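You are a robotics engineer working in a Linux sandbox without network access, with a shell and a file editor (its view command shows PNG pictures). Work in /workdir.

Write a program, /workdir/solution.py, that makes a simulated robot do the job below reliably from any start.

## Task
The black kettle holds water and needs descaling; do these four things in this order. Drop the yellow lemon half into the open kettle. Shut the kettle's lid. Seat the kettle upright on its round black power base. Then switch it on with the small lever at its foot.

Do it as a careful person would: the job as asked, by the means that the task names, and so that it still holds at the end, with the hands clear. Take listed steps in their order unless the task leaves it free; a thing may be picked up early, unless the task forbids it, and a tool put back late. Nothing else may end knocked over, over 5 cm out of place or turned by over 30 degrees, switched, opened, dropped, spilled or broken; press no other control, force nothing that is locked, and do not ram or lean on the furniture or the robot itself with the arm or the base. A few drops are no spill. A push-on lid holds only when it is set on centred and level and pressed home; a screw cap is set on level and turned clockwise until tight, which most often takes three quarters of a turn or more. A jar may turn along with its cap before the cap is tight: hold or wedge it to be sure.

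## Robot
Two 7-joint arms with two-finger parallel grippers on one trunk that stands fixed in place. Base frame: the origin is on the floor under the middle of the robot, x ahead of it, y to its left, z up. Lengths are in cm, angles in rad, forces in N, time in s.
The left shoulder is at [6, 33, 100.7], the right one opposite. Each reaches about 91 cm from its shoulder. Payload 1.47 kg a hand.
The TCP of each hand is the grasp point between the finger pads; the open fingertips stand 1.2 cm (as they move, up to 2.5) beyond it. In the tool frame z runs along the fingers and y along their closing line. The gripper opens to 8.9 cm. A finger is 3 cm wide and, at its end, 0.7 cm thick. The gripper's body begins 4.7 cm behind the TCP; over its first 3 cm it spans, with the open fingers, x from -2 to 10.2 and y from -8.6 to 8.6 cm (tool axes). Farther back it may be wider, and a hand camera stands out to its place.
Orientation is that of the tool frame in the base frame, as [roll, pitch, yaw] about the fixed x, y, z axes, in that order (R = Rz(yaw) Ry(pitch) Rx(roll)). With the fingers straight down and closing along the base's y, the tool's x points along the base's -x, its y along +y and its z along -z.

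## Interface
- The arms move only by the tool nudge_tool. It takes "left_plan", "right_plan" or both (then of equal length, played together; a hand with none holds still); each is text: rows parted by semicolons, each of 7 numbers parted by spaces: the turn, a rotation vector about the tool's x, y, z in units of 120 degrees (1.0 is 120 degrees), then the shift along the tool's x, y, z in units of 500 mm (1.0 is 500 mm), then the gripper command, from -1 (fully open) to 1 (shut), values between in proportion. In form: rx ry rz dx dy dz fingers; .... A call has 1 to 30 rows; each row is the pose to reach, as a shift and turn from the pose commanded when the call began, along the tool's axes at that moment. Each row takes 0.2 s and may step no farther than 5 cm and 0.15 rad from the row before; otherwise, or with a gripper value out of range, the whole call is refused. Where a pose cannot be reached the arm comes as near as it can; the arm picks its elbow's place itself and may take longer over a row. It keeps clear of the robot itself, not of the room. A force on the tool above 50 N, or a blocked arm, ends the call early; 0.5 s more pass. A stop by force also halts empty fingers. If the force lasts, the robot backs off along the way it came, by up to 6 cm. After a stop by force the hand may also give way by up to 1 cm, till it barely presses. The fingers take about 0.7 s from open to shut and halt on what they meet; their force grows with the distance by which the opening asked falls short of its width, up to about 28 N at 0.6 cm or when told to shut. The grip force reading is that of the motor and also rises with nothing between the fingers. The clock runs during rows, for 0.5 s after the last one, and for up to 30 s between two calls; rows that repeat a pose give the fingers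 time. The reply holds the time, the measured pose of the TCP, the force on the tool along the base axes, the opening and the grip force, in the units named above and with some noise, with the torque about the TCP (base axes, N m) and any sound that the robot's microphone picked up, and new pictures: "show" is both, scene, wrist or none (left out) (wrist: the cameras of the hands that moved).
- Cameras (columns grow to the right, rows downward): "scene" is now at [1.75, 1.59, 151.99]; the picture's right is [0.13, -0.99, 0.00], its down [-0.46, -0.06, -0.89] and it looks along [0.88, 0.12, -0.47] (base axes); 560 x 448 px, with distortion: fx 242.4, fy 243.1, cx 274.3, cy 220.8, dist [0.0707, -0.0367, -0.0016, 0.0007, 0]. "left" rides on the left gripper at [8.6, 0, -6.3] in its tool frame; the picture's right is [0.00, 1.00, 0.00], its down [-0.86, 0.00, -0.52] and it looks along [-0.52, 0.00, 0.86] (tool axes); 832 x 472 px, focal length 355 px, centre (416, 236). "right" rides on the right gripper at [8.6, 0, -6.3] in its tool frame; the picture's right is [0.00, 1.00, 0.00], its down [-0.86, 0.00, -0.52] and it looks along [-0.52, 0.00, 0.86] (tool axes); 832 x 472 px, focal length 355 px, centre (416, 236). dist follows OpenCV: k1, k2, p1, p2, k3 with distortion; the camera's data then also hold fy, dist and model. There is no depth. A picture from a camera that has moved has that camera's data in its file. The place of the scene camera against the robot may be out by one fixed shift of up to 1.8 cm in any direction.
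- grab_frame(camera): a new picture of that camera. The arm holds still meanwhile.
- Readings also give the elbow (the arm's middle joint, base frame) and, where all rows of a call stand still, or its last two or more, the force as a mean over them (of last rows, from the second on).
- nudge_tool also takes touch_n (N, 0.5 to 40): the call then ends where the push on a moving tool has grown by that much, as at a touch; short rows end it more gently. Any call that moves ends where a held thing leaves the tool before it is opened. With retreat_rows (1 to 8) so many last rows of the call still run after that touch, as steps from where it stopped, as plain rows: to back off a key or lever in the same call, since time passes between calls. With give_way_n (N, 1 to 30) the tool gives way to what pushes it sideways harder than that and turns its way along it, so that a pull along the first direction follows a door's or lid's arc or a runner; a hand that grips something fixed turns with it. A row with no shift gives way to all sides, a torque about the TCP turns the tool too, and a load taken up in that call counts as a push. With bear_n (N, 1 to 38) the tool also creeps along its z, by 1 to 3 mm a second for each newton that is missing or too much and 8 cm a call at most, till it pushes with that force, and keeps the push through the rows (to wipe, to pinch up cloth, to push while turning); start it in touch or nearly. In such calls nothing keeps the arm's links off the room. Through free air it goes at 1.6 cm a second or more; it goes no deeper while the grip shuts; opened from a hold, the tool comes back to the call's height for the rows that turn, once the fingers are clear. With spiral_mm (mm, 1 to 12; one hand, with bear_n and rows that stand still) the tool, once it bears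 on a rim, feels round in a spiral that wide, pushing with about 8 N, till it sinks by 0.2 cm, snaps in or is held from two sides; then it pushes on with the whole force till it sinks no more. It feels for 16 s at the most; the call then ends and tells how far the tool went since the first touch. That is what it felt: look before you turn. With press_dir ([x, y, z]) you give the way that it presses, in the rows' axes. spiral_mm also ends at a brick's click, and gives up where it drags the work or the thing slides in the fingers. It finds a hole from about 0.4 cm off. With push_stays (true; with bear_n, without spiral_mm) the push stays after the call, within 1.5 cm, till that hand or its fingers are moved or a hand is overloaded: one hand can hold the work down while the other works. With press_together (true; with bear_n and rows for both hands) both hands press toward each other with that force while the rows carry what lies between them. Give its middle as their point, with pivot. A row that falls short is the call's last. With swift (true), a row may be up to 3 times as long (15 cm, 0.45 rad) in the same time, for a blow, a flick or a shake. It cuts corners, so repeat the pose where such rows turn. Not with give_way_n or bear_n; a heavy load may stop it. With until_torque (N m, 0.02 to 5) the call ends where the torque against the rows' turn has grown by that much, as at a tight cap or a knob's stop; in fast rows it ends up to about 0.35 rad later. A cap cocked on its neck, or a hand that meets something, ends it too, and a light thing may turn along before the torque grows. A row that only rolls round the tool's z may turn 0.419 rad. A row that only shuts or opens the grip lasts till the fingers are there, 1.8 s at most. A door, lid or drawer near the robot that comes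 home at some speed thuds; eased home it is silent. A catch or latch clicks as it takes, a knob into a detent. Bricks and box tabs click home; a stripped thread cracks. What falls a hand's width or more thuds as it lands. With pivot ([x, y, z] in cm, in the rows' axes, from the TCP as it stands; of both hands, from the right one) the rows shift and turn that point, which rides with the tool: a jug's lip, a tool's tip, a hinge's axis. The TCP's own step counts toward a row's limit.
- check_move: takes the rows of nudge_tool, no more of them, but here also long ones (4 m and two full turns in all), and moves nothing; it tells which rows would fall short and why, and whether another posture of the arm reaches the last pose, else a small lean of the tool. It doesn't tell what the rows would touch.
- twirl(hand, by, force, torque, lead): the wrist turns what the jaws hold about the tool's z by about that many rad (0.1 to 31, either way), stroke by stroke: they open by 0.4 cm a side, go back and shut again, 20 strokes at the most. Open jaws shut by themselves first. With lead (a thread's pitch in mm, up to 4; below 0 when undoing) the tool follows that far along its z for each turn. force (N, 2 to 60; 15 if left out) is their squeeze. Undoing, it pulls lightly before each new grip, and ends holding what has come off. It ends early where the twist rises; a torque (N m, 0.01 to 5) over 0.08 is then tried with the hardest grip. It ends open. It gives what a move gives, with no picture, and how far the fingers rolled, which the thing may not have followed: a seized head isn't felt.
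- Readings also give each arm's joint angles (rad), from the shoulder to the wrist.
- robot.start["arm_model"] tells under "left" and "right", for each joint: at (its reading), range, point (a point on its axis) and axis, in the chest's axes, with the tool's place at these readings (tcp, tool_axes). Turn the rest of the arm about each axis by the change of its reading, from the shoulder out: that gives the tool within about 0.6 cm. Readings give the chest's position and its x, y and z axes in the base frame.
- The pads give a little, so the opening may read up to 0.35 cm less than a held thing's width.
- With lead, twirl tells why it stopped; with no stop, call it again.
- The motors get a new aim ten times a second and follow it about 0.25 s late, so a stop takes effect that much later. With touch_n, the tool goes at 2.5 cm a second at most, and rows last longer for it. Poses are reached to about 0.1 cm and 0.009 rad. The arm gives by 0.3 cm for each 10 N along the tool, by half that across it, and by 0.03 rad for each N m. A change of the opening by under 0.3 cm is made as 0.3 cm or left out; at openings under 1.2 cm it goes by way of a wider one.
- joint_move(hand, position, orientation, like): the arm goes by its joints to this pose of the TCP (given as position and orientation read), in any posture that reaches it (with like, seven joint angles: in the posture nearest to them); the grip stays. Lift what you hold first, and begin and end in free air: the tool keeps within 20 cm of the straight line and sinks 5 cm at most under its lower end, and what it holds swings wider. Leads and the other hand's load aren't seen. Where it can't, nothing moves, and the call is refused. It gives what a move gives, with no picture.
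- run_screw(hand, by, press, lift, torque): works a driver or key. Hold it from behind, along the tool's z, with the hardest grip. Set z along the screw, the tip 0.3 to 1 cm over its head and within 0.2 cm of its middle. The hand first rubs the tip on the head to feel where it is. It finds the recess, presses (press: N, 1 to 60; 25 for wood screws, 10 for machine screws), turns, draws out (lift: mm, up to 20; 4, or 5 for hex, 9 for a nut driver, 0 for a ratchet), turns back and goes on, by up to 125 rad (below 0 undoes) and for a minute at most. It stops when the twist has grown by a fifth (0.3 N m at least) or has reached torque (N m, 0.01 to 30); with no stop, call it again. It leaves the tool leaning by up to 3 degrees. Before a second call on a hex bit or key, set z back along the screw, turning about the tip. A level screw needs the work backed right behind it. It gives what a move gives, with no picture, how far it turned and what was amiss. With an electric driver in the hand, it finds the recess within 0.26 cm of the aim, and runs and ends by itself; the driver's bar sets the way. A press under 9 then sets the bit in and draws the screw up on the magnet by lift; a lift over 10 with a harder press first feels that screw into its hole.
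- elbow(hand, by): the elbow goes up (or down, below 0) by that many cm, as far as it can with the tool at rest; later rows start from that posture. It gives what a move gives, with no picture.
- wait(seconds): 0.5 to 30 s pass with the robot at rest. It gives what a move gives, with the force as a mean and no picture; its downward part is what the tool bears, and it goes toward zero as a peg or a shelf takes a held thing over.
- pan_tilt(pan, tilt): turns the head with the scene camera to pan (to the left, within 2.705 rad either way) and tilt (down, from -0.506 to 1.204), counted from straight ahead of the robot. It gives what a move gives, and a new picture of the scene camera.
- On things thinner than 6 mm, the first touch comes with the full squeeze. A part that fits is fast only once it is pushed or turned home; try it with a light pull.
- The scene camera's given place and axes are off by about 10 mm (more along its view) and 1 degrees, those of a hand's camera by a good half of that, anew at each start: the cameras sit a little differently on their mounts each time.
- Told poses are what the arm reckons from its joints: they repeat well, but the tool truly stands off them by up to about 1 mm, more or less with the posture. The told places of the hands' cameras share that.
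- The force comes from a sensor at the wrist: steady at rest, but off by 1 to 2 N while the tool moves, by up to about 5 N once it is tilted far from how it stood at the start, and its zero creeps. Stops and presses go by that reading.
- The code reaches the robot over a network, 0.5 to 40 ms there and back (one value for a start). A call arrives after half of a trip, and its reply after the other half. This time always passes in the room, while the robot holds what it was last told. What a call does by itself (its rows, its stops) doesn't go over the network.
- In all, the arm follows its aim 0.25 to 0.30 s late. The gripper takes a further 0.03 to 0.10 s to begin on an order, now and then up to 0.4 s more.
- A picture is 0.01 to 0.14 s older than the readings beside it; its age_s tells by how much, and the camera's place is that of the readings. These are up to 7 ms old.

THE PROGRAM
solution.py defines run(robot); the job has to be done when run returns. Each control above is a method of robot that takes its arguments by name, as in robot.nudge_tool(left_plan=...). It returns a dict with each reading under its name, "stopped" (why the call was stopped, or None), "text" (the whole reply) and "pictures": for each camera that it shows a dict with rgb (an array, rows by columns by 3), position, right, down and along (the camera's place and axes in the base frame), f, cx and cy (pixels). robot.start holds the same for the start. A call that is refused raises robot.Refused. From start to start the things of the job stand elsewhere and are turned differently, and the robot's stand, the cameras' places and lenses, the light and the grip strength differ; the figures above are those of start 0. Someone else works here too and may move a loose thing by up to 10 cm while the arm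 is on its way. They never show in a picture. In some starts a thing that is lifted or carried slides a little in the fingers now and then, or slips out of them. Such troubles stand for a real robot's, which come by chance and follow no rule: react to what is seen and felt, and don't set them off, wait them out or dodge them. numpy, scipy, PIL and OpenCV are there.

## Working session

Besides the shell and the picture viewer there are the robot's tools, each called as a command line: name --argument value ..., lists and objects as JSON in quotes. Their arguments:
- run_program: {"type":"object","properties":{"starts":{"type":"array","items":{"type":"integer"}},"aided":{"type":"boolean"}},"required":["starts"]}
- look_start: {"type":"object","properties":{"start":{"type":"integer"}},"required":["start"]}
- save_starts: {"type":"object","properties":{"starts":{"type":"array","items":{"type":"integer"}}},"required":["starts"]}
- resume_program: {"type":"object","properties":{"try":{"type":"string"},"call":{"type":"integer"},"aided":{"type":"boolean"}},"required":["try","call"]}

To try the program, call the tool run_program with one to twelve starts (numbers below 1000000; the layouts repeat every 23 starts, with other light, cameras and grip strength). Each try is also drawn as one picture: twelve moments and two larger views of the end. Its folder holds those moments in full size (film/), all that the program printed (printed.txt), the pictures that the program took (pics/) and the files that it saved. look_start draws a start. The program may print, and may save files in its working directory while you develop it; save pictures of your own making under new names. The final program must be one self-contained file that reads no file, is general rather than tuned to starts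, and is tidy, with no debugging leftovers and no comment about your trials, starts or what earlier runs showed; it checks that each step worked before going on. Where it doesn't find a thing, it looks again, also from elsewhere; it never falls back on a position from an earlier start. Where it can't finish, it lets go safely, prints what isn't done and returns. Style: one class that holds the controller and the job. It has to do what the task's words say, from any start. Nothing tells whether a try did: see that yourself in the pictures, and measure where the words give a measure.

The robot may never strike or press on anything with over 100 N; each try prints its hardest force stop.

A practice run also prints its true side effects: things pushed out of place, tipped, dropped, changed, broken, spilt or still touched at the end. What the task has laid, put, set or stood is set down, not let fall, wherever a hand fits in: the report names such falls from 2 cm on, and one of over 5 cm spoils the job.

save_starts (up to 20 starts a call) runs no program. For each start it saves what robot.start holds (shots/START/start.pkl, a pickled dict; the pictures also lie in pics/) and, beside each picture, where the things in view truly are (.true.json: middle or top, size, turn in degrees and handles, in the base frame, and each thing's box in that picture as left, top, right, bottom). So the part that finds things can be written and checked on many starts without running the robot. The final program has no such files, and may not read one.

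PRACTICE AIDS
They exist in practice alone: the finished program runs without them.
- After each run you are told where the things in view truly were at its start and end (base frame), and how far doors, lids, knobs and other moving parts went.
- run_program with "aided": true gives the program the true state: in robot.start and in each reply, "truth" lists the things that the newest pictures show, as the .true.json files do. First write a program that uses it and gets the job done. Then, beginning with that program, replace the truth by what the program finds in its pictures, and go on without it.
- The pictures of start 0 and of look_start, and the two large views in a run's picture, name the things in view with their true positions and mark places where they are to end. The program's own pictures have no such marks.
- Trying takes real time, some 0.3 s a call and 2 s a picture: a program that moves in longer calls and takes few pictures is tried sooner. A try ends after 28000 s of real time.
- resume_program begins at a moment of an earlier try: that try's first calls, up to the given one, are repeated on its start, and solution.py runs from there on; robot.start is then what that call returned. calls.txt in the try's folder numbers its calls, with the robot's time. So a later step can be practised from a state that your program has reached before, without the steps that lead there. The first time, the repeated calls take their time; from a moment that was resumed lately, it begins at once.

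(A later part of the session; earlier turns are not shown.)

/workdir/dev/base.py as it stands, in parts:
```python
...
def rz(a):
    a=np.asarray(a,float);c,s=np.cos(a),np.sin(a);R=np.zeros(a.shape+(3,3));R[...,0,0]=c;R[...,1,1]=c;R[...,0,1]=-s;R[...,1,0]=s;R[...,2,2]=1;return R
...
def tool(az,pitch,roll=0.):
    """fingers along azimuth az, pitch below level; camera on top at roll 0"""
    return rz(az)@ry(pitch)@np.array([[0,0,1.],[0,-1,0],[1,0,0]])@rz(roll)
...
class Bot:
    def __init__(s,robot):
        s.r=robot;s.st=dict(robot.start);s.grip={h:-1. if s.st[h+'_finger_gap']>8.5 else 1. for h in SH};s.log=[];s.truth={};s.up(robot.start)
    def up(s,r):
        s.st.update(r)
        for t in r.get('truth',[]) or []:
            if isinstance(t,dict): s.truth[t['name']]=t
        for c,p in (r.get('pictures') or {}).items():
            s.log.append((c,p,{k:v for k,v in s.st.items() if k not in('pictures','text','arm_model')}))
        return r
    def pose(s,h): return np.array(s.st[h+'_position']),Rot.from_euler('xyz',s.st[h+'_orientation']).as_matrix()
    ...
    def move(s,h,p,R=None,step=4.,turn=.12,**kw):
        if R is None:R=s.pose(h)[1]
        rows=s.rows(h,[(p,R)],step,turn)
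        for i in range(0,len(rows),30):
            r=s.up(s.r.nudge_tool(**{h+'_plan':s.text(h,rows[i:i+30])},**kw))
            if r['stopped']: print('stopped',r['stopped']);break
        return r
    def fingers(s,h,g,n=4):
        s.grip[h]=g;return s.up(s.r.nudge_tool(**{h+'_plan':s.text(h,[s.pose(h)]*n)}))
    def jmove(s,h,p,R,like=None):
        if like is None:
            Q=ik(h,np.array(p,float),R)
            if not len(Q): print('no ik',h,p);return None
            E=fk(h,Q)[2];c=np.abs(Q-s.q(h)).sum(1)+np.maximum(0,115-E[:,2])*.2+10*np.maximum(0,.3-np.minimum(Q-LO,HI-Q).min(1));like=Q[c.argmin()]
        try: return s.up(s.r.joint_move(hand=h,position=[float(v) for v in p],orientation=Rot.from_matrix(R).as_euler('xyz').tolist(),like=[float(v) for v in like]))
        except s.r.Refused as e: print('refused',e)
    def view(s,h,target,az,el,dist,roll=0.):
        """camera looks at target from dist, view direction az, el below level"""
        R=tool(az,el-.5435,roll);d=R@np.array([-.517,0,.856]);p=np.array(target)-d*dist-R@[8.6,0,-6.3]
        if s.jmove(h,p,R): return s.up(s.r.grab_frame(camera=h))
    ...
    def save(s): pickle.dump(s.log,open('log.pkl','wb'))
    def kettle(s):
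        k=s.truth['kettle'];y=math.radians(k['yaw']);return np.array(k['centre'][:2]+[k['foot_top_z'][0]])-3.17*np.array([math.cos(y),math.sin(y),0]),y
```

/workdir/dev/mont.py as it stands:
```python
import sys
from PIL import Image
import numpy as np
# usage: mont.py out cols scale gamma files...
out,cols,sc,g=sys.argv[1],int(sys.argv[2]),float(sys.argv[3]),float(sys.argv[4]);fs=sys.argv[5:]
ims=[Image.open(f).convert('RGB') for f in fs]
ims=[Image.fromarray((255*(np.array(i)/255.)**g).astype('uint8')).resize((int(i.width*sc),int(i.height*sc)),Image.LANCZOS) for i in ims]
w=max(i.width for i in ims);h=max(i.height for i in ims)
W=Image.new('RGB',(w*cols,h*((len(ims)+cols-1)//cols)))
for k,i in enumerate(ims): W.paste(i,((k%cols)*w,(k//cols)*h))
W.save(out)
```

run_program --starts '[2]' --aided true

```text
start 2: the program ran to its end; ended at 86 s after 72 calls; force stops 0; side effects: none; picture: runs/003_start2/film.png
truly, at the start (base frame, cm): lemon half middle [57.4, 25.4, 93.0], turned 171.0 degrees; kettle middle [58.5, 7.2, 100.8], turned -94.0 degrees; kettle lid middle [58.4, 5.1, 116.6], turned to 81.8 degrees (shut 0.0, open 82.0); kettle base top [79.2, -0.8, 92.7], turned 92.0 degrees; kettle switch middle [48.7, 5.6, 93.2], turned to 0.0 degrees (shut 0.0, open 14.0)
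truly, at the end (base frame, cm): lemon half middle [57.4, 25.4, 93.0], turned 171.0 degrees; kettle middle [58.6, 5.7, 100.8], turned -95.0 degrees; kettle lid middle [58.9, 8.5, 110.9], turned to -0.0 degrees (shut 0.0, open 82.0); kettle base top [79.2, -0.8, 92.7], turned 92.0 degrees; kettle switch middle [48.8, 4.2, 93.2], turned to 0.0 degrees (shut 0.0, open 14.0); kettle base middle [79.2, -0.8, 92.1], turned -178.0 degrees; kettle base cord middle [93.1, -6.1, 97.1]; top sink unit drawer middle [72.5, 12.1, 78.7], slid to 0.0 (shut 0.0, open 47.5)
truly, parts that move: kettle lid turns from 0 (shut) to 82 (open) degrees: 81.8 at the start, -0 to 81.8 on the way, -0 at the end; kettle switch turns from 0 (shut) to 14 (open) degrees: 0 at the start, 0 to 0 on the way, 0 at the end; top sink unit drawer slides from 0 (shut) to 475 (open) mm: 0 at the start, 0 to 0 on the way, 0 at the end; second sink unit drawer slides from 0 (shut) to 475 (open) mm: 0 at the start, 0 to 0 on the way, 0 at the end
 -1.21]
     [58.2, 2.5, 104.3] -95.0 tilt 24 lid -0.0 []
down t 61.1 p [ 57.9   -2.21 107.68] rpy [3.138, -0.782, 1.484] F [-0.9, -2.6, -1.6] M [0.18, -0.06, -0.1] gap 2.36 22.9 q [-0.7   0.35  1.19  1.77  0.45  0.88 -1.31]
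     [58.6, 6.3, 100.8] -95.0 tilt 0 lid -0.0 ["right joints allow a turn about the tool's z of: [4.538, -2.618]"]
back t 65.1 p [ 57.32  -8.43 113.98] rpy [3.138, -0.773, 1.487] F [-0.8, -0.3, 0.4] M [-0.01, -0.08, -0.08] gap 8.89 0.1 q [-0.94  0.22  1.26  1.68  0.56  1.15 -1.38]
     [58.6, 6.3, 100.8] -95.0 tilt 0 lid -0.0 ["right joints allow a turn about the tool's z of: [4.538, -2.618]", "right joints allow a turn about the tool's z of: [4.363, -2.618]"]
no ik right [ 57.97  -0.89 117.43]
top grip t 69.8 p [ 58.08   0.18 108.43] rpy [3.14, -0.773, 1.485] F [-0.2, -0.8, 0.4] M [0.06, -0.07, -0.09] gap 2.36 23.1 q [-0.6   0.38  1.15  1.71  0.4   0.87 -1.24]
     [58.6, 6.3, 100.8] -95.0 tilt 0 lid -0.0 ["right joints allow a turn about the tool's z of: [4.363, -2.618]", "right joints allow a turn about the tool's z of: [4.363, -2.618]"]
lift2 t 71.0 p [ 58.02   0.27 110.22] rpy [-3.138, -0.761, 1.482] F [-0.7, 0.1, -9.9] M [-0.33, -0.01, -0.02] gap 2.36 22.9 q [-0.59  0.37  1.14  1.66  0.38  0.93 -1.2 ]
     [58.5, 5.4, 102.0] -95.0 tilt 7 lid -0.0 ["right joints allow a turn about the tool's z of: [4.363, -2.618]"]
lift6 t 73.4 p [ 58.16   0.07 114.84] rpy [-3.136, -0.773, 1.48] F [-0.2, -0.3, -13.3] M [-0.3, -0.06, -0.05] gap 2.36 22.9 q [-0.57  0.36  1.14  1.54  0.37  1.03 -1.15]
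     [58.3, 1.9, 106.0] -95.0 tilt 29 lid -0.0 ["right joints allow a turn about the tool's z of: [4.363, -2.618]"]
wait t 79.0 p [ 58.12   0.12 114.83] rpy [-3.136, -0.769, 1.482] F [-0.7, -0.3, -13.2] M [-0.3, -0.06, -0.07] gap 2.36 23.0 q [-0.57  0.36  1.14  1.54  0.37  1.03 -1.14]
     [58.2, 1.9, 106.0] -95.0 tilt 29 lid -0.0 []
down t 81.0 p [ 58.21   0.15 108.84] rpy [3.138, -0.78, 1.484] F [-0.6, -0.9, -5.7] M [-0.15, -0.17, -0.18] gap 2.36 22.8 q [-0.61  0.39  1.17  1.71  0.39  0.87 -1.23]
     [58.6, 5.9, 101.3] -95.0 tilt 3 lid -0.0 ["right joints allow a turn about the tool's z of: [4.363, -2.618]"]
back t 85.7 p [ 57.94  -0.93 117.46] rpy [3.14, -0.773, 1.48] F [-0.8, -0.5, 1.0] M [-0.05, -0.08, -0.08] gap 8.89 0.1 q [-0.61  0.35  1.16  1.49  0.37  1.09 -1.12]
     [58.6, 5.7, 100.8] -95.0 tilt 0 lid -0.0 ["right joints allow a turn about the tool's z of: [4.363, -2.618]", "right joints allow a turn about the tool's z of: [4.189, -2.618]"]
```

```bash
cd /workdir; d=$(ls -d runs/* | tail -1); echo $d; cut -c1-230 $d/printed.txt | sed 's/ q \[.*//'
```

```text
runs/003_start2
pre t 12.0 p [ 57.31  -2.99 123.5 ] rpy [-3.14, -0.77, 1.201] F [-0.4, -0.2, 0.0] M [0.0, -0.05, -0.05] gap 0.0 17.4
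     [58.5, 7.2, 100.8] -94.0 tilt 0 lid 81.8 ["right joints allow a turn about the tool's z of: [5.411, -0.698]"]
lid 75 t 13.6 p [ 57.72   3.76 122.66] rpy [3.141, -0.77, 1.203] F [-0.4, -0.4, 1.3] M [-0.06, -0.02, -0.04] gap 0.0 17.6
     [58.5, 7.2, 100.8] -94.0 tilt 0 lid 80.5 ["right joints allow a turn about the tool's z of: [3.84, -2.269]"]
lid 60 t 14.6 p [ 58.01   6.25 122.06] rpy [3.141, -0.77, 1.203] F [-0.6, -0.3, 1.1] M [-0.02, -0.03, -0.03] gap 0.0 17.4
     [58.5, 7.2, 100.8] -94.0 tilt 0 lid 61.4 ["right joints allow a turn about the tool's z of: [3.84, -2.793]"]
lid 45 t 15.7 p [ 58.06   8.7  120.95] rpy [3.138, -0.775, 1.204] F [0.6, 1.9, 3.6] M [-0.04, -0.13, -0.09] gap 0.0 17.2
     [58.5, 7.2, 100.8] -94.0 tilt 0 lid 44.1 ["right joints allow a turn about the tool's z of: [3.84, -2.793]"]
lid 30 t 16.6 p [ 58.07  10.56 118.91] rpy [-3.141, -0.775, 1.206] F [0.3, 3.9, 3.6] M [-0.01, -0.07, -0.04] gap 0.0 17.6
     [58.4, 6.9, 100.8] -94.0 tilt 0 lid 23.2 ["right joints allow a turn about the tool's z of: [3.84, -2.967]"]
lid 15 t 17.6 p [ 58.45  11.54 116.46] rpy [-3.14, -0.769, 1.203] F [-0.7, 0.0, 0.6] M [-0.05, -0.06, -0.07] gap 0.0 17.1
     [58.4, 6.4, 100.8] -94.0 tilt 0 lid -0.0 ["right joints allow a turn about the tool's z of: [3.84, -2.967]", 'heard: click']
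lid 5 t 18.6 p [ 58.41  12.4  115.2 ] rpy [3.14, -0.773, 1.204] F [0.6, 0.5, 4.4] M [-0.05, -0.06, -0.03] gap 0.0 17.5
     [58.4, 6.4, 100.8] -94.0 tilt 0 lid -0.0 ["right joints allow a turn about the tool's z of: [3.84, -2.967]"]
stopped stopped in row 2 (right hand): the force on the tool changed by as much as was asked; the commanded pose now lies on the row's line, as far along as the tool got
press t 20.1 p [ 58.13  12.84 114.62] rpy [3.131, -0.782, 1.213] F [-2.4, 1.4, 0.6] M [-0.04, 0.0, -0.05] gap 0.0 17.6
     [58.5, 6.4, 100.8] -94.0 tilt 0 lid 1.1 ["right joints allow a turn about the tool's z of: [3.84, -2.967]", "stopped in row 2 (right hand): the force on the tool changed by as much as was asked; the commanded pose now lies on
off t 21.1 p [ 58.54  12.41 120.65] rpy [3.129, -0.78, 1.213] F [-0.2, 0.3, 0.4] M [-0.07, -0.01, -0.03] gap 0.0 17.3
     [58.5, 6.4, 100.8] -94.0 tilt 0 lid -0.0 ["right joints allow a turn about the tool's z of: [3.84, -2.793]"]
rad20 grip t 30.7 p [ 57.8   -2.66 102.94] rpy [-3.14, -1.223, 1.497] F [-0.3, -0.4, 1.0] M [-0.07, -0.17, -0.1] gap 2.24 22.5
     [58.5, 6.4, 100.8] -94.0 tilt 0 lid -0.0 ["right joints allow a turn about the tool's z of: [4.363, -1.745]", "right joints allow a turn about the tool's z of: [4.363, -1.745]", "right joints allow a turn about the tool's z o
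lift2 t 32.0 p [ 57.93  -2.75 105.02] rpy [-3.133, -1.218, 1.492] F [-1.2, -0.8, -5.9] M [-0.33, 0.02, -0.06] gap 2.24 23.0
     [58.6, 6.1, 101.9] -94.0 tilt 6 lid -0.0 ["right joints allow a turn about the tool's z of: [5.061, -2.443]"]
lift6 t 33.4 p [ 57.82  -2.74 109.  ] rpy [-3.138, -1.215, 1.496] F [-1.0, -0.5, -7.4] M [-0.41, -0.02, -0.16] gap 2.24 22.7
     [58.4, 5.2, 103.7] -95.0 tilt 19 lid -0.0 ["right joints allow a turn about the tool's z of: [4.887, -2.443]"]
wait t 39.0 p [ 57.81  -2.73 109.  ] rpy [-3.14, -1.215, 1.498] F [-0.8, -0.7, -6.8] M [-0.39, -0.03, -0.14] gap 2.24 23.3
     [58.4, 5.2, 103.7] -95.0 tilt 20 lid -0.0 []
down t 41.0 p [ 57.89  -2.67 103.1 ] rpy [-3.14, -1.239, 1.499] F [-1.6, -2.3, -0.8] M [0.02, -0.07, -0.11] gap 2.24 22.3
     [58.6, 6.4, 100.8] -95.0 tilt 0 lid -0.0 ["right joints allow a turn about the tool's z of: [5.061, -2.443]"]
back t 45.2 p [ 57.21 -11.04 106.22] rpy [-3.142, -1.218, 1.502] F [-1.0, -0.4, 0.9] M [-0.11, -0.04, -0.14] gap 8.89 0.1
     [58.6, 6.4, 100.8] -95.0 tilt 0 lid -0.0 ["right joints allow a turn about the tool's z of: [5.061, -2.443]", "right joints allow a turn about the tool's z of: [5.061, -2.443]"]
rad45 grip t 50.6 p [ 57.81  -2.18 107.48] rpy [-3.141, -0.77, 1.483] F [0.4, -0.8, 1.0] M [-0.04, -0.11, -0.04] gap 2.32 23.0
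     [58.5, 6.4, 100.8] -95.0 tilt 0 lid -0.0 ["right joints allow a turn about the tool's z of: [4.538, -2.618]", "right joints allow a turn about the tool's z of: [4.538, -2.618]"]
lift2 t 51.8 p [ 57.82  -2.16 109.3 ] rpy [-3.14, -0.761, 1.483] F [-0.6, 0.6, -7.9] M [-0.26, -0.02, -0.04] gap 2.32 23.2
     [58.5, 5.7, 101.8] -95.0 tilt 6 lid -0.0 ["right joints allow a turn about the tool's z of: [4.363, -2.618]"]
lift6 t 53.5 p [ 57.89  -2.27 113.66] rpy [-3.138, -0.763, 1.482] F [-1.0, -0.1, -9.5] M [-0.21, -0.03, -0.06] gap 2.36 22.6
     [58.2, 2.5, 104.3] -95.0 tilt 24 lid -0.0 ["right joints allow a turn about the tool's z of: [4.363, -2.618]"]
wait t 59.1 p [ 57.88  -2.29 113.65] rpy [3.141, -0.768, 1.485] F [-1.0, 0.2, -8.7] M [-0.22, 0.03, -0.03] gap 2.36 22.7
     [58.2, 2.5, 104.3] -95.0 tilt 24 lid -0.0 []
down t 61.1 p [ 57.9   -2.21 107.68] rpy [3.138, -0.782, 1.484] F [-0.9, -2.6, -1.6] M [0.18, -0.06, -0.1] gap 2.36 22.9
     [58.6, 6.3, 100.8] -95.0 tilt 0 lid -0.0 ["right joints allow a turn about the tool's z of: [4.538, -2.618]"]
back t 65.1 p [ 57.32  -8.43 113.98] rpy [3.138, -0.773, 1.487] F [-0.8, -0.3, 0.4] M [-0.01, -0.08, -0.08] gap 8.89 0.1
     [58.6, 6.3, 100.8] -95.0 tilt 0 lid -0.0 ["right joints allow a turn about the tool's z of: [4.538, -2.618]", "right joints allow a turn about the tool's z of: [4.363, -2.618]"]
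no ik right [ 57.97  -0.89 117.43]
top grip t 69.8 p [ 58.08   0.18 108.43] rpy [3.14, -0.773, 1.485] F [-0.2, -0.8, 0.4] M [0.06, -0.07, -0.09] gap 2.36 23.1
     [58.6, 6.3, 100.8] -95.0 tilt 0 lid -0.0 ["right joints allow a turn about the tool's z of: [4.363, -2.618]", "right joints allow a turn about the tool's z of: [4.363, -2.618]"]
lift2 t 71.0 p [ 58.02   0.27 110.22] rpy [-3.138, -0.761, 1.482] F [-0.7, 0.1, -9.9] M [-0.33, -0.01, -0.02] gap 2.36 22.9
     [58.5, 5.4, 102.0] -95.0 tilt 7 lid -0.0 ["right joints allow a turn about the tool's z of: [4.363, -2.618]"]
lift6 t 73.4 p [ 58.16   0.07 114.84] rpy [-3.136, -0.773, 1.48] F [-0.2, -0.3, -13.3] M [-0.3, -0.06, -0.05] gap 2.36 22.9
     [58.3, 1.9, 106.0] -95.0 tilt 29 lid -0.0 ["right joints allow a turn about the tool's z of: [4.363, -2.618]"]
wait t 79.0 p [ 58.12   0.12 114.83] rpy [-3.136, -0.769, 1.482] F [-0.7, -0.3, -13.2] M [-0.3, -0.06, -0.07] gap 2.36 23.0
     [58.2, 1.9, 106.0] -95.0 tilt 29 lid -0.0 []
down t 81.0 p [ 58.21   0.15 108.84] rpy [3.138, -0.78, 1.484] F [-0.6, -0.9, -5.7] M [-0.15, -0.17, -0.18] gap 2.36 22.8
     [58.6, 5.9, 101.3] -95.0 tilt 3 lid -0.0 ["right joints allow a turn about the tool's z of: [4.363, -2.618]"]
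back t 85.7 p [ 57.94  -0.93 117.46] rpy [3.14, -0.773, 1.48] F [-0.8, -0.5, 1.0] M [-0.05, -0.08, -0.08] gap 8.89 0.1
     [58.6, 5.7, 100.8] -95.0 tilt 0 lid -0.0 ["right joints allow a turn about the tool's z of: [4.363, -2.618]", "right joints allow a turn about the tool's z of: [4.189, -2.618]"]
```

```bash
cd /workdir; cat >> dev/base.py <<'E'
    def tr(b,h,tag):
        snd=b.snd;b.snd=[]
        b.up(b.r.grab_frame(camera='scene'));k=b.truth['kettle'];p,R=b.pose(h);s=b.st
        print(tag,'p',p,'rpy',np.round(np.degrees(Rot.from_matrix(R@tool(0,0).T).as_euler('xyz')),1),'F',s[h+'_ft_force'],'M',s[h+'_moment'],'gap',s[h+'_finger_gap'],s[h+'_finger_force'],'|',k['centre'],k['yaw'],'tilt',k['tilt'],'foot',k['foot_top_z'][0],'lid',b.truth['kettle lid']['now'],snd)
    snd=[]
def gapcmd(g): return float(np.clip(1-2*g/8.9,-1,1))
E
python3 - <<'E'
s=open('/workdir/dev/base.py').read()
s=s.replace("        s.st.update(r)\n","        s.st.update(r)\n        s.snd=s.snd+[l[:70] for l in r['text'].split('\\n') if not l.startswith(('left','right','clock','chest','head','taken','truth'))]\n")
s=s.replace("[h+'_finger_gap']>8.5","[h+'_finger_gap']>2.5")
open('/workdir/dev/base.py','w').write(s)
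E
cat > dev/e3.py <<'E'
def run(robot):
    b=Bot(robot);Z=np.array([0,0,1.]);h='right'
    b.up(robot.grab_frame(camera='scene'))
    b.fingers(h,-1)
    K,y=b.kettle();U=np.array([np.cos(y),np.sin(y),0])
    b.view('left',K+U*9+Z*11,-.5,.5,45)
    for name,beta,r,z,g0,g in[('w45',45,12.55,11.5,8.9,5.8),('w52',52,12.55,11.3,8.9,7.2),('w35',35,12.55,12,8.5,4.3)]:
        K,y=b.kettle();U=np.array([np.cos(y),np.sin(y),0])
        R=tool(y+np.pi/2,0,np.radians(beta));G=K+U*r+Z*z+R[:,2]*.5
        if name=='w45':
            b.move(h,b.pose(h)[0]+[-15,-5,5]);b.jmove(h,G-R[:,2]*14,R)
        b.move(h,G-R[:,2]*8,R);b.fingers(h,gapcmd(g0))
        b.up(robot.grab_frame(camera=h))
        b.move(h,G,step=2,touch_n=6);b.tr(h,name+' in');b.up(robot.grab_frame(camera=h));b.fingers(h,gapcmd(g),6);b.tr(h,name+' grip')
        b.move(h,G+Z*2,R,step=1);b.tr(h,'lift2')
        b.move(h,G+Z*6,R,step=1);b.tr(h,'lift6');b.up(robot.grab_frame(camera=h));b.up(robot.grab_frame(camera='left'))
        b.move(h,G+Z*6+[0,-10,0],rz(-.5)@R,step=2,turn=.06);b.tr(h,'side')
        b.move(h,G+Z*6,R,step=2,turn=.06);b.tr(h,'again')
        b.move(h,G,R,step=1);b.tr(h,'down')
        b.fingers(h,gapcmd(g0),6);b.move(h,G-R[:,2]*9,step=2);b.tr(h,'back')
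    b.save()
E
cat dev/base.py dev/e3.py > solution.py; sed -n 20,32p runs/003_start2/calls.txt
```

```text
20 21.1 s grab_frame
21 23.2 s nudge_tool
22 25.2 s nudge_tool
23 26.8 s joint_move
24 26.8 s grab_frame
25 28.4 s nudge_tool
26 30.7 s nudge_tool
27 30.7 s grab_frame
28 32.0 s nudge_tool
29 32.1 s grab_frame
30 33.4 s nudge_tool
31 33.5 s grab_frame
32 33.5 s grab_frame
```

resume_program --try "003_start2" --call 22 --aided true

```text
start 2: the program ran to its end; ended at 106 s after 74 calls; force stops 0; side effects: none; picture: runs/004_start2/film.png
truly, at the start (base frame, cm): lemon half middle [57.4, 25.4, 93.0], turned 171.0 degrees; kettle middle [58.5, 7.2, 100.8], turned -94.0 degrees; kettle lid middle [58.4, 5.1, 116.6], turned to 81.8 degrees (shut 0.0, open 82.0); kettle base top [79.2, -0.8, 92.7], turned 92.0 degrees; kettle switch middle [48.7, 5.6, 93.2], turned to 0.0 degrees (shut 0.0, open 14.0)
truly, at the end (base frame, cm): lemon half middle [57.4, 25.4, 93.0], turned 171.0 degrees; kettle middle [61.4, 4.7, 100.8], turned -121.0 degrees; kettle lid middle [62.9, 7.1, 110.9], turned to -0.0 degrees (shut 0.0, open 82.0); kettle base top [79.2, -0.8, 92.7], turned 92.0 degrees; kettle switch middle [51.9, 7.6, 93.2], turned to 0.0 degrees (shut 0.0, open 14.0); kettle base middle [79.2, -0.8, 92.1], turned -178.0 degrees; top sink unit drawer middle [72.5, 12.1, 78.7], slid to 0.0 (shut 0.0, open 47.5); sponge middle [59.8, 43.0, 92.6]; kettle base cord middle [93.1, -6.1, 97.1]
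truly, parts that move: kettle lid turns from 0 (shut) to 82 (open) degrees: 81.8 at the start, -0 to 81.8 on the way, -0 at the end; kettle switch turns from 0 (shut) to 14 (open) degrees: 0 at the start, 0 to 0 on the way, 0 at the end; top sink unit drawer slides from 0 (shut) to 475 (open) mm: 0 at the start, 0 to 0 on the way, 0 at the end; second sink unit drawer slides from 0 (shut) to 475 (open) mm: 0 at the start, 0 to 0 on the way, 0 at the end
  -3.44 104.27] rpy [53.5  0.1 -5.2] F [-1.1, -0.3, -13.6] M [-1.65, 0.44, -0.09] gap 7.37 13.9 | [59.6, 5.7, 103.0] -97.0 tilt 7 foot 91.8 lid -0.0 []
lift6 p [ 58.09  -3.18 108.26] rpy [52.4 -0.2 -4.9] F [-1.3, 0.4, -12.4] M [-1.5, 0.36, -0.06] gap 7.11 15.6 | [59.1, 6.1, 106.8] -94.0 tilt 8 foot 95.6 lid -0.0 []
side p [ 58.17 -13.08 108.37] rpy [ 51.1   0.1 -33.7] F [-1.6, -0.3, -12.8] M [-1.19, 1.16, 0.09] gap 7.41 17.1 | [63.9, -5.8, 106.7] -128.0 tilt 5 foot 95.8 lid -0.0 []
again p [ 58.19  -3.27 108.36] rpy [52.1 -0.2 -5.2] F [0.3, 3.5, -10.8] M [-0.4, 0.09, 0.29] gap 7.26 0.1 | [60.7, 5.6, 106.8] -107.0 tilt 6 foot 95.6 lid -0.0 []
stopped stopped in row 7 (right hand): the held thing left the tool; the commanded pose is now the measured one
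down p [ 58.19  -3.03 102.67] rpy [51.3 -0.7 -4.7] F [-2.9, 1.3, 3.4] M [-0.5, 0.16, 0.05] gap 7.03 7.1 | [62.4, 5.2, 101.1] -119.0 tilt 5 foot 90.2 lid -0.0 ['stopped in row 7 (right hand): the held thing left the tool; the comma']
back p [ 49.23  -2.45 102.39] rpy [51.4 -0.7 -4.6] F [-1.4, 0.2, 1.2] M [0.0, 0.18, -0.04] gap 8.89 0.1 | [61.3, 4.9, 100.8] -120.0 tilt 0 foot 91.0 lid -0.0 []
w35 in p [ 57.01  -3.51 103.03] rpy [ 34.9   0.  -29.9] F [-1.4, 0.2, 1.4] M [0.09, 0.18, 0.07] gap 8.47 0.0 | [61.3, 4.9, 100.8] -120.0 tilt 0 foot 91.0 lid -0.0 []
w35 grip p [ 57.    -3.52 103.01] rpy [ 33.3  -0.1 -29.9] F [-4.0, -0.7, 1.3] M [-0.8, 0.56, 0.09] gap 5.02 21.2 | [61.2, 4.7, 100.8] -119.0 tilt 0 foot 90.9 lid -0.0 []
lift2 p [ 57.12  -3.51 105.1 ] rpy [ 36.3   0.2 -30.2] F [-1.5, 0.4, -12.7] M [-1.26, 0.86, 0.06] gap 5.02 21.3 | [61.5, 4.7, 103.3] -120.0 tilt 3 foot 92.9 lid -0.0 []
lift6 p [ 57.04  -3.47 108.89] rpy [ 35.2  -0.2 -30.1] F [-1.7, 0.3, -13.2] M [-1.28, 0.88, 0.08] gap 5.02 21.9 | [61.4, 4.7, 107.0] -120.0 tilt 2 foot 96.7 lid -0.0 []
side p [ 57.02 -13.59 109.08] rpy [ 34.9   0.8 -58.7] F [-1.2, -0.4, -12.8] M [-0.62, 1.31, 0.15] gap 5.02 21.1 | [65.1, -9.1, 107.1] -152.0 tilt 2 foot 96.7 lid -0.0 []
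again p [ 56.99  -3.4  108.83] rpy [ 34.6  -1.8 -29.9] F [-1.8, -0.2, -12.6] M [-1.29, 0.76, 0.15] gap 5.02 21.8 | [60.6, 5.1, 106.8] -115.0 tilt 2 foot 96.7 lid -0.0 []
down p [ 56.99  -3.38 103.01] rpy [ 35.1   1.3 -29.9] F [-1.5, 0.3, -12.4] M [-1.19, 0.9, 0.1] gap 5.02 22.2 | [61.5, 4.7, 101.0] -121.0 tilt 2 foot 90.8 lid -0.0 []
back p [ 49.2    1.11 103.06] rpy [ 35.2   1.4 -29.9] F [-1.4, 0.3, 1.2] M [0.09, 0.16, 0.05] gap 8.44 0.0 | [61.4, 4.7, 100.8] -121.0 tilt 0 foot 91.0 lid -0.0 []
```

```bash
cd /workdir; d=$(ls -d runs/* | tail -1); echo $d; cut -c1-260 $d/printed.txt; ls $d/pics | grep -v json | grep -v scene | tr '\n' ' '
```

```text
runs/004_start2
refused it found no way there; nothing moved
refused it found no way there; nothing moved
w45 in p [ 58.31  -3.04 102.45] rpy [44.9  0.2 -3.8] F [-1.6, 0.2, 1.1] M [0.0, 0.15, -0.03] gap 8.89 0.1 | [58.5, 6.4, 100.8] -94.0 tilt 0 foot 91.0 lid -0.0 []
w45 grip p [ 58.31  -3.15 102.35] rpy [42.9  0.1 -3.8] F [-1.8, -1.5, 0.7] M [-1.31, 0.22, -0.05] gap 6.16 18.1 | [58.5, 6.1, 100.9] -93.0 tilt 1 foot 90.8 lid -0.0 []
lift2 p [ 58.38  -3.02 104.54] rpy [46.7  0.4 -4.2] F [-1.1, 0.6, -12.7] M [-1.55, 0.25, -0.1] gap 6.16 18.0 | [58.8, 6.3, 103.7] -94.0 tilt 5 foot 92.9 lid -0.0 []
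lift6 p [ 58.3   -3.01 108.6 ] rpy [45.6 -0.2 -4.1] F [-1.4, 0.3, -12.4] M [-1.51, 0.26, -0.04] gap 6.16 18.3 | [58.6, 6.3, 107.6] -94.0 tilt 4 foot 97.0 lid -0.0 []
side p [ 58.38 -12.89 108.57] rpy [ 44.7   0.2 -32.4] F [-1.4, 0.5, -12.1] M [-1.14, 0.9, 0.06] gap 6.12 16.7 | [63.0, -4.9, 107.4] -122.0 tilt 4 foot 96.9 lid -0.0 []
again p [ 58.38  -3.07 108.44] rpy [44.7 -0.5 -4.2] F [-1.8, 0.2, -12.8] M [-1.49, 0.19, -0.02] gap 6.12 17.0 | [58.6, 6.2, 107.3] -93.0 tilt 4 foot 96.8 lid -0.0 []
down p [ 58.29  -2.95 102.57] rpy [44.9  0.1 -4.1] F [-1.2, 0.6, -12.5] M [-1.5, 0.25, -0.09] gap 6.12 17.2 | [58.6, 6.3, 101.4] -94.0 tilt 4 foot 90.9 lid -0.0 []
back p [ 49.34  -2.47 102.51] rpy [45.2 -0.1 -4. ] F [-1.5, 0.0, 1.3] M [0.01, 0.2, 0.0] gap 8.89 0.0 | [58.5, 6.2, 100.8] -95.0 tilt 0 foot 91.0 lid -0.0 []
w52 in p [ 58.19  -3.14 102.23] rpy [52.1 -0.2 -5. ] F [-1.8, 0.5, 1.0] M [0.0, 0.19, -0.04] gap 8.89 0.0 | [58.6, 6.2, 100.8] -93.0 tilt 0 foot 91.0 lid -0.0 []
w52 grip p [ 58.15  -3.05 102.16] rpy [50.3  0.  -4.8] F [0.9, 0.4, -1.0] M [-1.01, -0.35, -0.21] gap 7.07 0.0 | [58.7, 6.3, 101.0] -91.0 tilt 3 foot 90.6 lid -0.0 []
lift2 p [ 58.31  -3.44 104.27] rpy [53.5  0.1 -5.2] F [-1.1, -0.3, -13.6] M [-1.65, 0.44, -0.09] gap 7.37 13.9 | [59.6, 5.7, 103.0] -97.0 tilt 7 foot 91.8 lid -0.0 []
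lift6 p [ 58.09  -3.18 108.26] rpy [52.4 -0.2 -4.9] F [-1.3, 0.4, -12.4] M [-1.5, 0.36, -0.06] gap 7.11 15.6 | [59.1, 6.1, 106.8] -94.0 tilt 8 foot 95.6 lid -0.0 []
side p [ 58.17 -13.08 108.37] rpy [ 51.1   0.1 -33.7] F [-1.6, -0.3, -12.8] M [-1.19, 1.16, 0.09] gap 7.41 17.1 | [63.9, -5.8, 106.7] -128.0 tilt 5 foot 95.8 lid -0.0 []
again p [ 58.19  -3.27 108.36] rpy [52.1 -0.2 -5.2] F [0.3, 3.5, -10.8] M [-0.4, 0.09, 0.29] gap 7.26 0.1 | [60.7, 5.6, 106.8] -107.0 tilt 6 foot 95.6 lid -0.0 []
stopped stopped in row 7 (right hand): the held thing left the tool; the commanded pose is now the measured one
down p [ 58.19  -3.03 102.67] rpy [51.3 -0.7 -4.7] F [-2.9, 1.3, 3.4] M [-0.5, 0.16, 0.05] gap 7.03 7.1 | [62.4, 5.2, 101.1] -119.0 tilt 5 foot 90.2 lid -0.0 ['stopped in row 7 (right hand): the held thing left the tool; the comma']
back p [ 49.23  -2.45 102.39] rpy [51.4 -0.7 -4.6] F [-1.4, 0.2, 1.2] M [0.0, 0.18, -0.04] gap 8.89 0.1 | [61.3, 4.9, 100.8] -120.0 tilt 0 foot 91.0 lid -0.0 []
w35 in p [ 57.01  -3.51 103.03] rpy [ 34.9   0.  -29.9] F [-1.4, 0.2, 1.4] M [0.09, 0.18, 0.07] gap 8.47 0.0 | [61.3, 4.9, 100.8] -120.0 tilt 0 foot 91.0 lid -0.0 []
w35 grip p [ 57.    -3.52 103.01] rpy [ 33.3  -0.1 -29.9] F [-4.0, -0.7, 1.3] M [-0.8, 0.56, 0.09] gap 5.02 21.2 | [61.2, 4.7, 100.8] -119.0 tilt 0 foot 90.9 lid -0.0 []
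lift2 p [ 57.12  -3.51 105.1 ] rpy [ 36.3   0.2 -30.2] F [-1.5, 0.4, -12.7] M [-1.26, 0.86, 0.06] gap 5.02 21.3 | [61.5, 4.7, 103.3] -120.0 tilt 3 foot 92.9 lid -0.0 []
lift6 p [ 57.04  -3.47 108.89] rpy [ 35.2  -0.2 -30.1] F [-1.7, 0.3, -13.2] M [-1.28, 0.88, 0.08] gap 5.02 21.9 | [61.4, 4.7, 107.0] -120.0 tilt 2 foot 96.7 lid -0.0 []
side p [ 57.02 -13.59 109.08] rpy [ 34.9   0.8 -58.7] F [-1.2, -0.4, -12.8] M [-0.62, 1.31, 0.15] gap 5.02 21.1 | [65.1, -9.1, 107.1] -152.0 tilt 2 foot 96.7 lid -0.0 []
again p [ 56.99  -3.4  108.83] rpy [ 34.6  -1.8 -29.9] F [-1.8, -0.2, -12.6] M [-1.29, 0.76, 0.15] gap 5.02 21.8 | [60.6, 5.1, 106.8] -115.0 tilt 2 foot 96.7 lid -0.0 []
down p [ 56.99  -3.38 103.01] rpy [ 35.1   1.3 -29.9] F [-1.5, 0.3, -12.4] M [-1.19, 0.9, 0.1] gap 5.02 22.2 | [61.5, 4.7, 101.0] -121.0 tilt 2 foot 90.8 lid -0.0 []
back p [ 49.2    1.11 103.06] rpy [ 35.2   1.4 -29.9] F [-1.4, 0.3, 1.2] M [0.09, 0.16, 0.05] gap 8.44 0.0 | [61.4, 4.7, 100.8] -121.0 tilt 0 foot 91.0 lid -0.0 []
036_right.png 040_right.png 047_right.png 048_left.png 060_right.png 064_right.png 071_right.png 072_left.png 084_right.png 088_right.png 095_right.png 096_left.png 
```

```bash
cd /workdir; d=runs/004_start2/pics; python3 dev/mont.py /tmp/m0.png 2 1 0.7 $d/036_right.png $d/040_right.png $d/095_right.png $d/096_left.png
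cat > dev/e4.py <<'E'
def run(robot):
    b=Bot(robot);Z=np.array([0,0,1.]);h='right'
    b.up(robot.grab_frame(camera='scene'))
    b.fingers(h,-1)
    b.move(h,b.pose(h)[0]+[-15,-5,5])
    for name,beta,pitch,daz,z,g0 in[('b30',30,0,0,12,7.5),('b20',20,0,0,12,6.5),('b0',0,0,0,12,5),('b25p25',25,25,0,12,7),('b10p45',10,45,0,12,5.5),('b25az+25',25,0,25,12,7),('b25az-20',25,0,-20,12,7)]:
        K,y=b.kettle();U=np.array([np.cos(y),np.sin(y),0])
        R=tool(y+np.pi/2+np.radians(daz),np.radians(pitch),np.radians(beta));G=K+U*12.55+Z*z+R[:,2]*.5
        b.move(h,G-R[:,2]*8,R);b.fingers(h,gapcmd(g0))
        b.move(h,G,step=2,touch_n=6);b.tr(h,name+' in');b.fingers(h,1,6);b.tr(h,'  grip')
        b.move(h,G+Z*6,R,step=1);b.tr(h,'  lift6')
        b.move(h,G+Z*6+[0,-10,0],rz(-.5)@R,step=2,turn=.06)
        b.move(h,G+Z*6,R,step=2,turn=.06);b.tr(h,'  again')
        b.move(h,G,R,step=1)
        b.fingers(h,gapcmd(g0),6);b.move(h,G-R[:,2]*9,step=2);b.tr(h,'  back')
    b.save()
E
cat dev/base.py dev/e4.py > solution.py
```

```text
(no output)
```

View /tmp/m0.png

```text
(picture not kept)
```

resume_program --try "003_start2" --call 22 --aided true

```text
start 2: the program ran to its end; ended at 193 s after 108 calls; force stops 0; side effects: none; picture: runs/005_start2/film.png
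truly, at the start (base frame, cm): lemon half middle [57.4, 25.4, 93.0], turned 171.0 degrees; kettle middle [58.5, 7.2, 100.8], turned -94.0 degrees; kettle lid middle [58.4, 5.1, 116.6], turned to 81.8 degrees (shut 0.0, open 82.0); kettle base top [79.2, -0.8, 92.7], turned 92.0 degrees; kettle switch middle [48.7, 5.6, 93.2], turned to 0.0 degrees (shut 0.0, open 14.0)
truly, at the end (base frame, cm): lemon half middle [57.4, 25.4, 93.0], turned 171.0 degrees; kettle middle [66.3, 3.7, 100.8], turned -86.0 degrees; kettle lid middle [66.2, 6.5, 110.9], turned to -0.0 degrees (shut 0.0, open 82.0); kettle base top [80.9, -0.9, 92.7], turned 85.0 degrees; kettle switch middle [56.9, 0.5, 93.2], turned to 0.0 degrees (shut 0.0, open 14.0); kettle base middle [80.9, -0.9, 92.1], turned 175.0 degrees; top sink unit drawer middle [72.5, 12.1, 78.7], slid to 0.0 (shut 0.0, open 47.5); kettle base cord middle [93.6, -6.5, 96.8]
truly, parts that move: kettle lid turns from 0 (shut) to 82 (open) degrees: 81.8 at the start, -0 to 81.8 on the way, -0 at the end; kettle switch turns from 0 (shut) to 14 (open) degrees: 0 at the start, 0 to 0 on the way, 0 at the end; top sink unit drawer slides from 0 (shut) to 475 (open) mm: 0 at the start, 0 to 0 on the way, 0 at the end; second sink unit drawer slides from 0 (shut) to 475 (open) mm: 0 at the start, 0 to 0 on the way, 0 at the end
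.11] gap 2.89 22.9 | [61.8, 3.7, 102.7] -101.0 tilt 12 foot 90.6 lid -0.0 []
stopped stopped in row 5 (right hand): the held thing left the tool; the commanded pose is now the measured one
  again p [ 57.94  -3.73 108.7 ] rpy [10.2 45.  -4.8] F [-0.6, 0.1, 0.8] M [-0.01, 0.01, -0.02] gap 0.0 17.7 | [62.6, -0.6, 100.8] -93.0 tilt 0 foot 91.0 lid -0.0 ['stopped in row 5 (right hand): the held thing left the tool; the comma']
  back p [ 51.69  -3.19 108.99] rpy [10.  45.1 -5.1] F [-0.5, 0.2, 0.4] M [-0.02, -0.02, -0.03] gap 5.47 0.0 | [63.6, 2.4, 100.8] -95.0 tilt 0 foot 91.0 lid -0.0 []
b25az+25 in p [ 63.23  -6.79 102.94] rpy [24.9  0.1 20.2] F [-1.7, 0.1, 1.4] M [-0.09, 0.2, -0.11] gap 6.99 0.0 | [63.6, 2.4, 100.8] -95.0 tilt 0 foot 91.0 lid -0.0 []
  grip p [ 63.2   -6.8  102.96] rpy [23.5 -0.2 19.8] F [-1.9, 0.2, 2.1] M [-0.8, -0.09, -0.09] gap 3.99 22.4 | [63.7, 2.3, 100.8] -94.0 tilt 0 foot 90.9 lid -0.0 []
  lift6 p [ 63.33  -7.03 109.39] rpy [25.9  0.  20.5] F [-3.5, -1.3, 2.1] M [-0.31, 0.18, -0.16] gap 2.28 23.4 | [67.1, 0.3, 104.1] -133.0 tilt 37 foot 89.2 lid -0.0 []
  again p [ 63.25  -6.87 109.54] rpy [24.4 -1.1 19.4] F [-3.7, -2.3, 6.0] M [-0.24, 0.01, -0.14] gap 2.28 22.9 | [66.9, 0.1, 104.1] -133.0 tilt 36 foot 89.1 lid -0.0 []
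  back p [ 54.89  -9.85 102.72] rpy [25.9  0.8 20.4] F [-1.8, 0.2, 1.1] M [-0.07, 0.14, -0.14] gap 6.99 0.1 | [63.4, 3.4, 100.8] -96.0 tilt 0 foot 91.0 lid -0.0 []
stopped stopped in row 4 (right hand): the force on the tool changed by as much as was asked; the commanded pose now lies on the row's line, as far along as the tool got
b25az-20 in p [ 62.05  -5.83 103.03] rpy [ 24.9  -0.3 -25.9] F [-1.5, 0.3, 0.8] M [0.06, 0.11, 0.04] gap 6.99 0.1 | [65.9, 3.4, 100.8] -89.0 tilt 0 foot 91.0 lid -0.0 ['stopped in row 4 (right hand): the force on the tool changed by as muc']
  grip p [ 62.04  -5.79 103.03] rpy [ 24.9  -0.3 -25.9] F [-1.7, 0.4, 1.0] M [0.07, 0.14, 0.04] gap 0.0 18.3 | [65.9, 3.4, 100.8] -89.0 tilt 0 foot 91.0 lid -0.0 []
  lift6 p [ 62.88  -6.13 108.91] rpy [ 25.2   0.2 -26. ] F [-1.5, 0.7, 1.3] M [0.08, 0.17, 0.0] gap 0.0 18.2 | [66.1, 3.4, 100.8] -88.0 tilt 0 foot 91.0 lid -0.0 []
  again p [ 62.88  -6.23 108.9 ] rpy [ 24.6  -0.3 -25.9] F [-1.6, 0.2, 1.6] M [0.12, 0.24, 0.07] gap 0.0 18.0 | [66.1, 3.4, 100.8] -88.0 tilt 0 foot 91.0 lid -0.0 []
  back p [ 54.76  -2.18 102.98] rpy [ 25.2   0.2 -26. ] F [-1.3, 0.3, 1.3] M [0.09, 0.18, 0.03] gap 7.03 0.2 | [66.3, 3.7, 100.8] -86.0 tilt 0 foot 91.0 lid -0.0 []
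```

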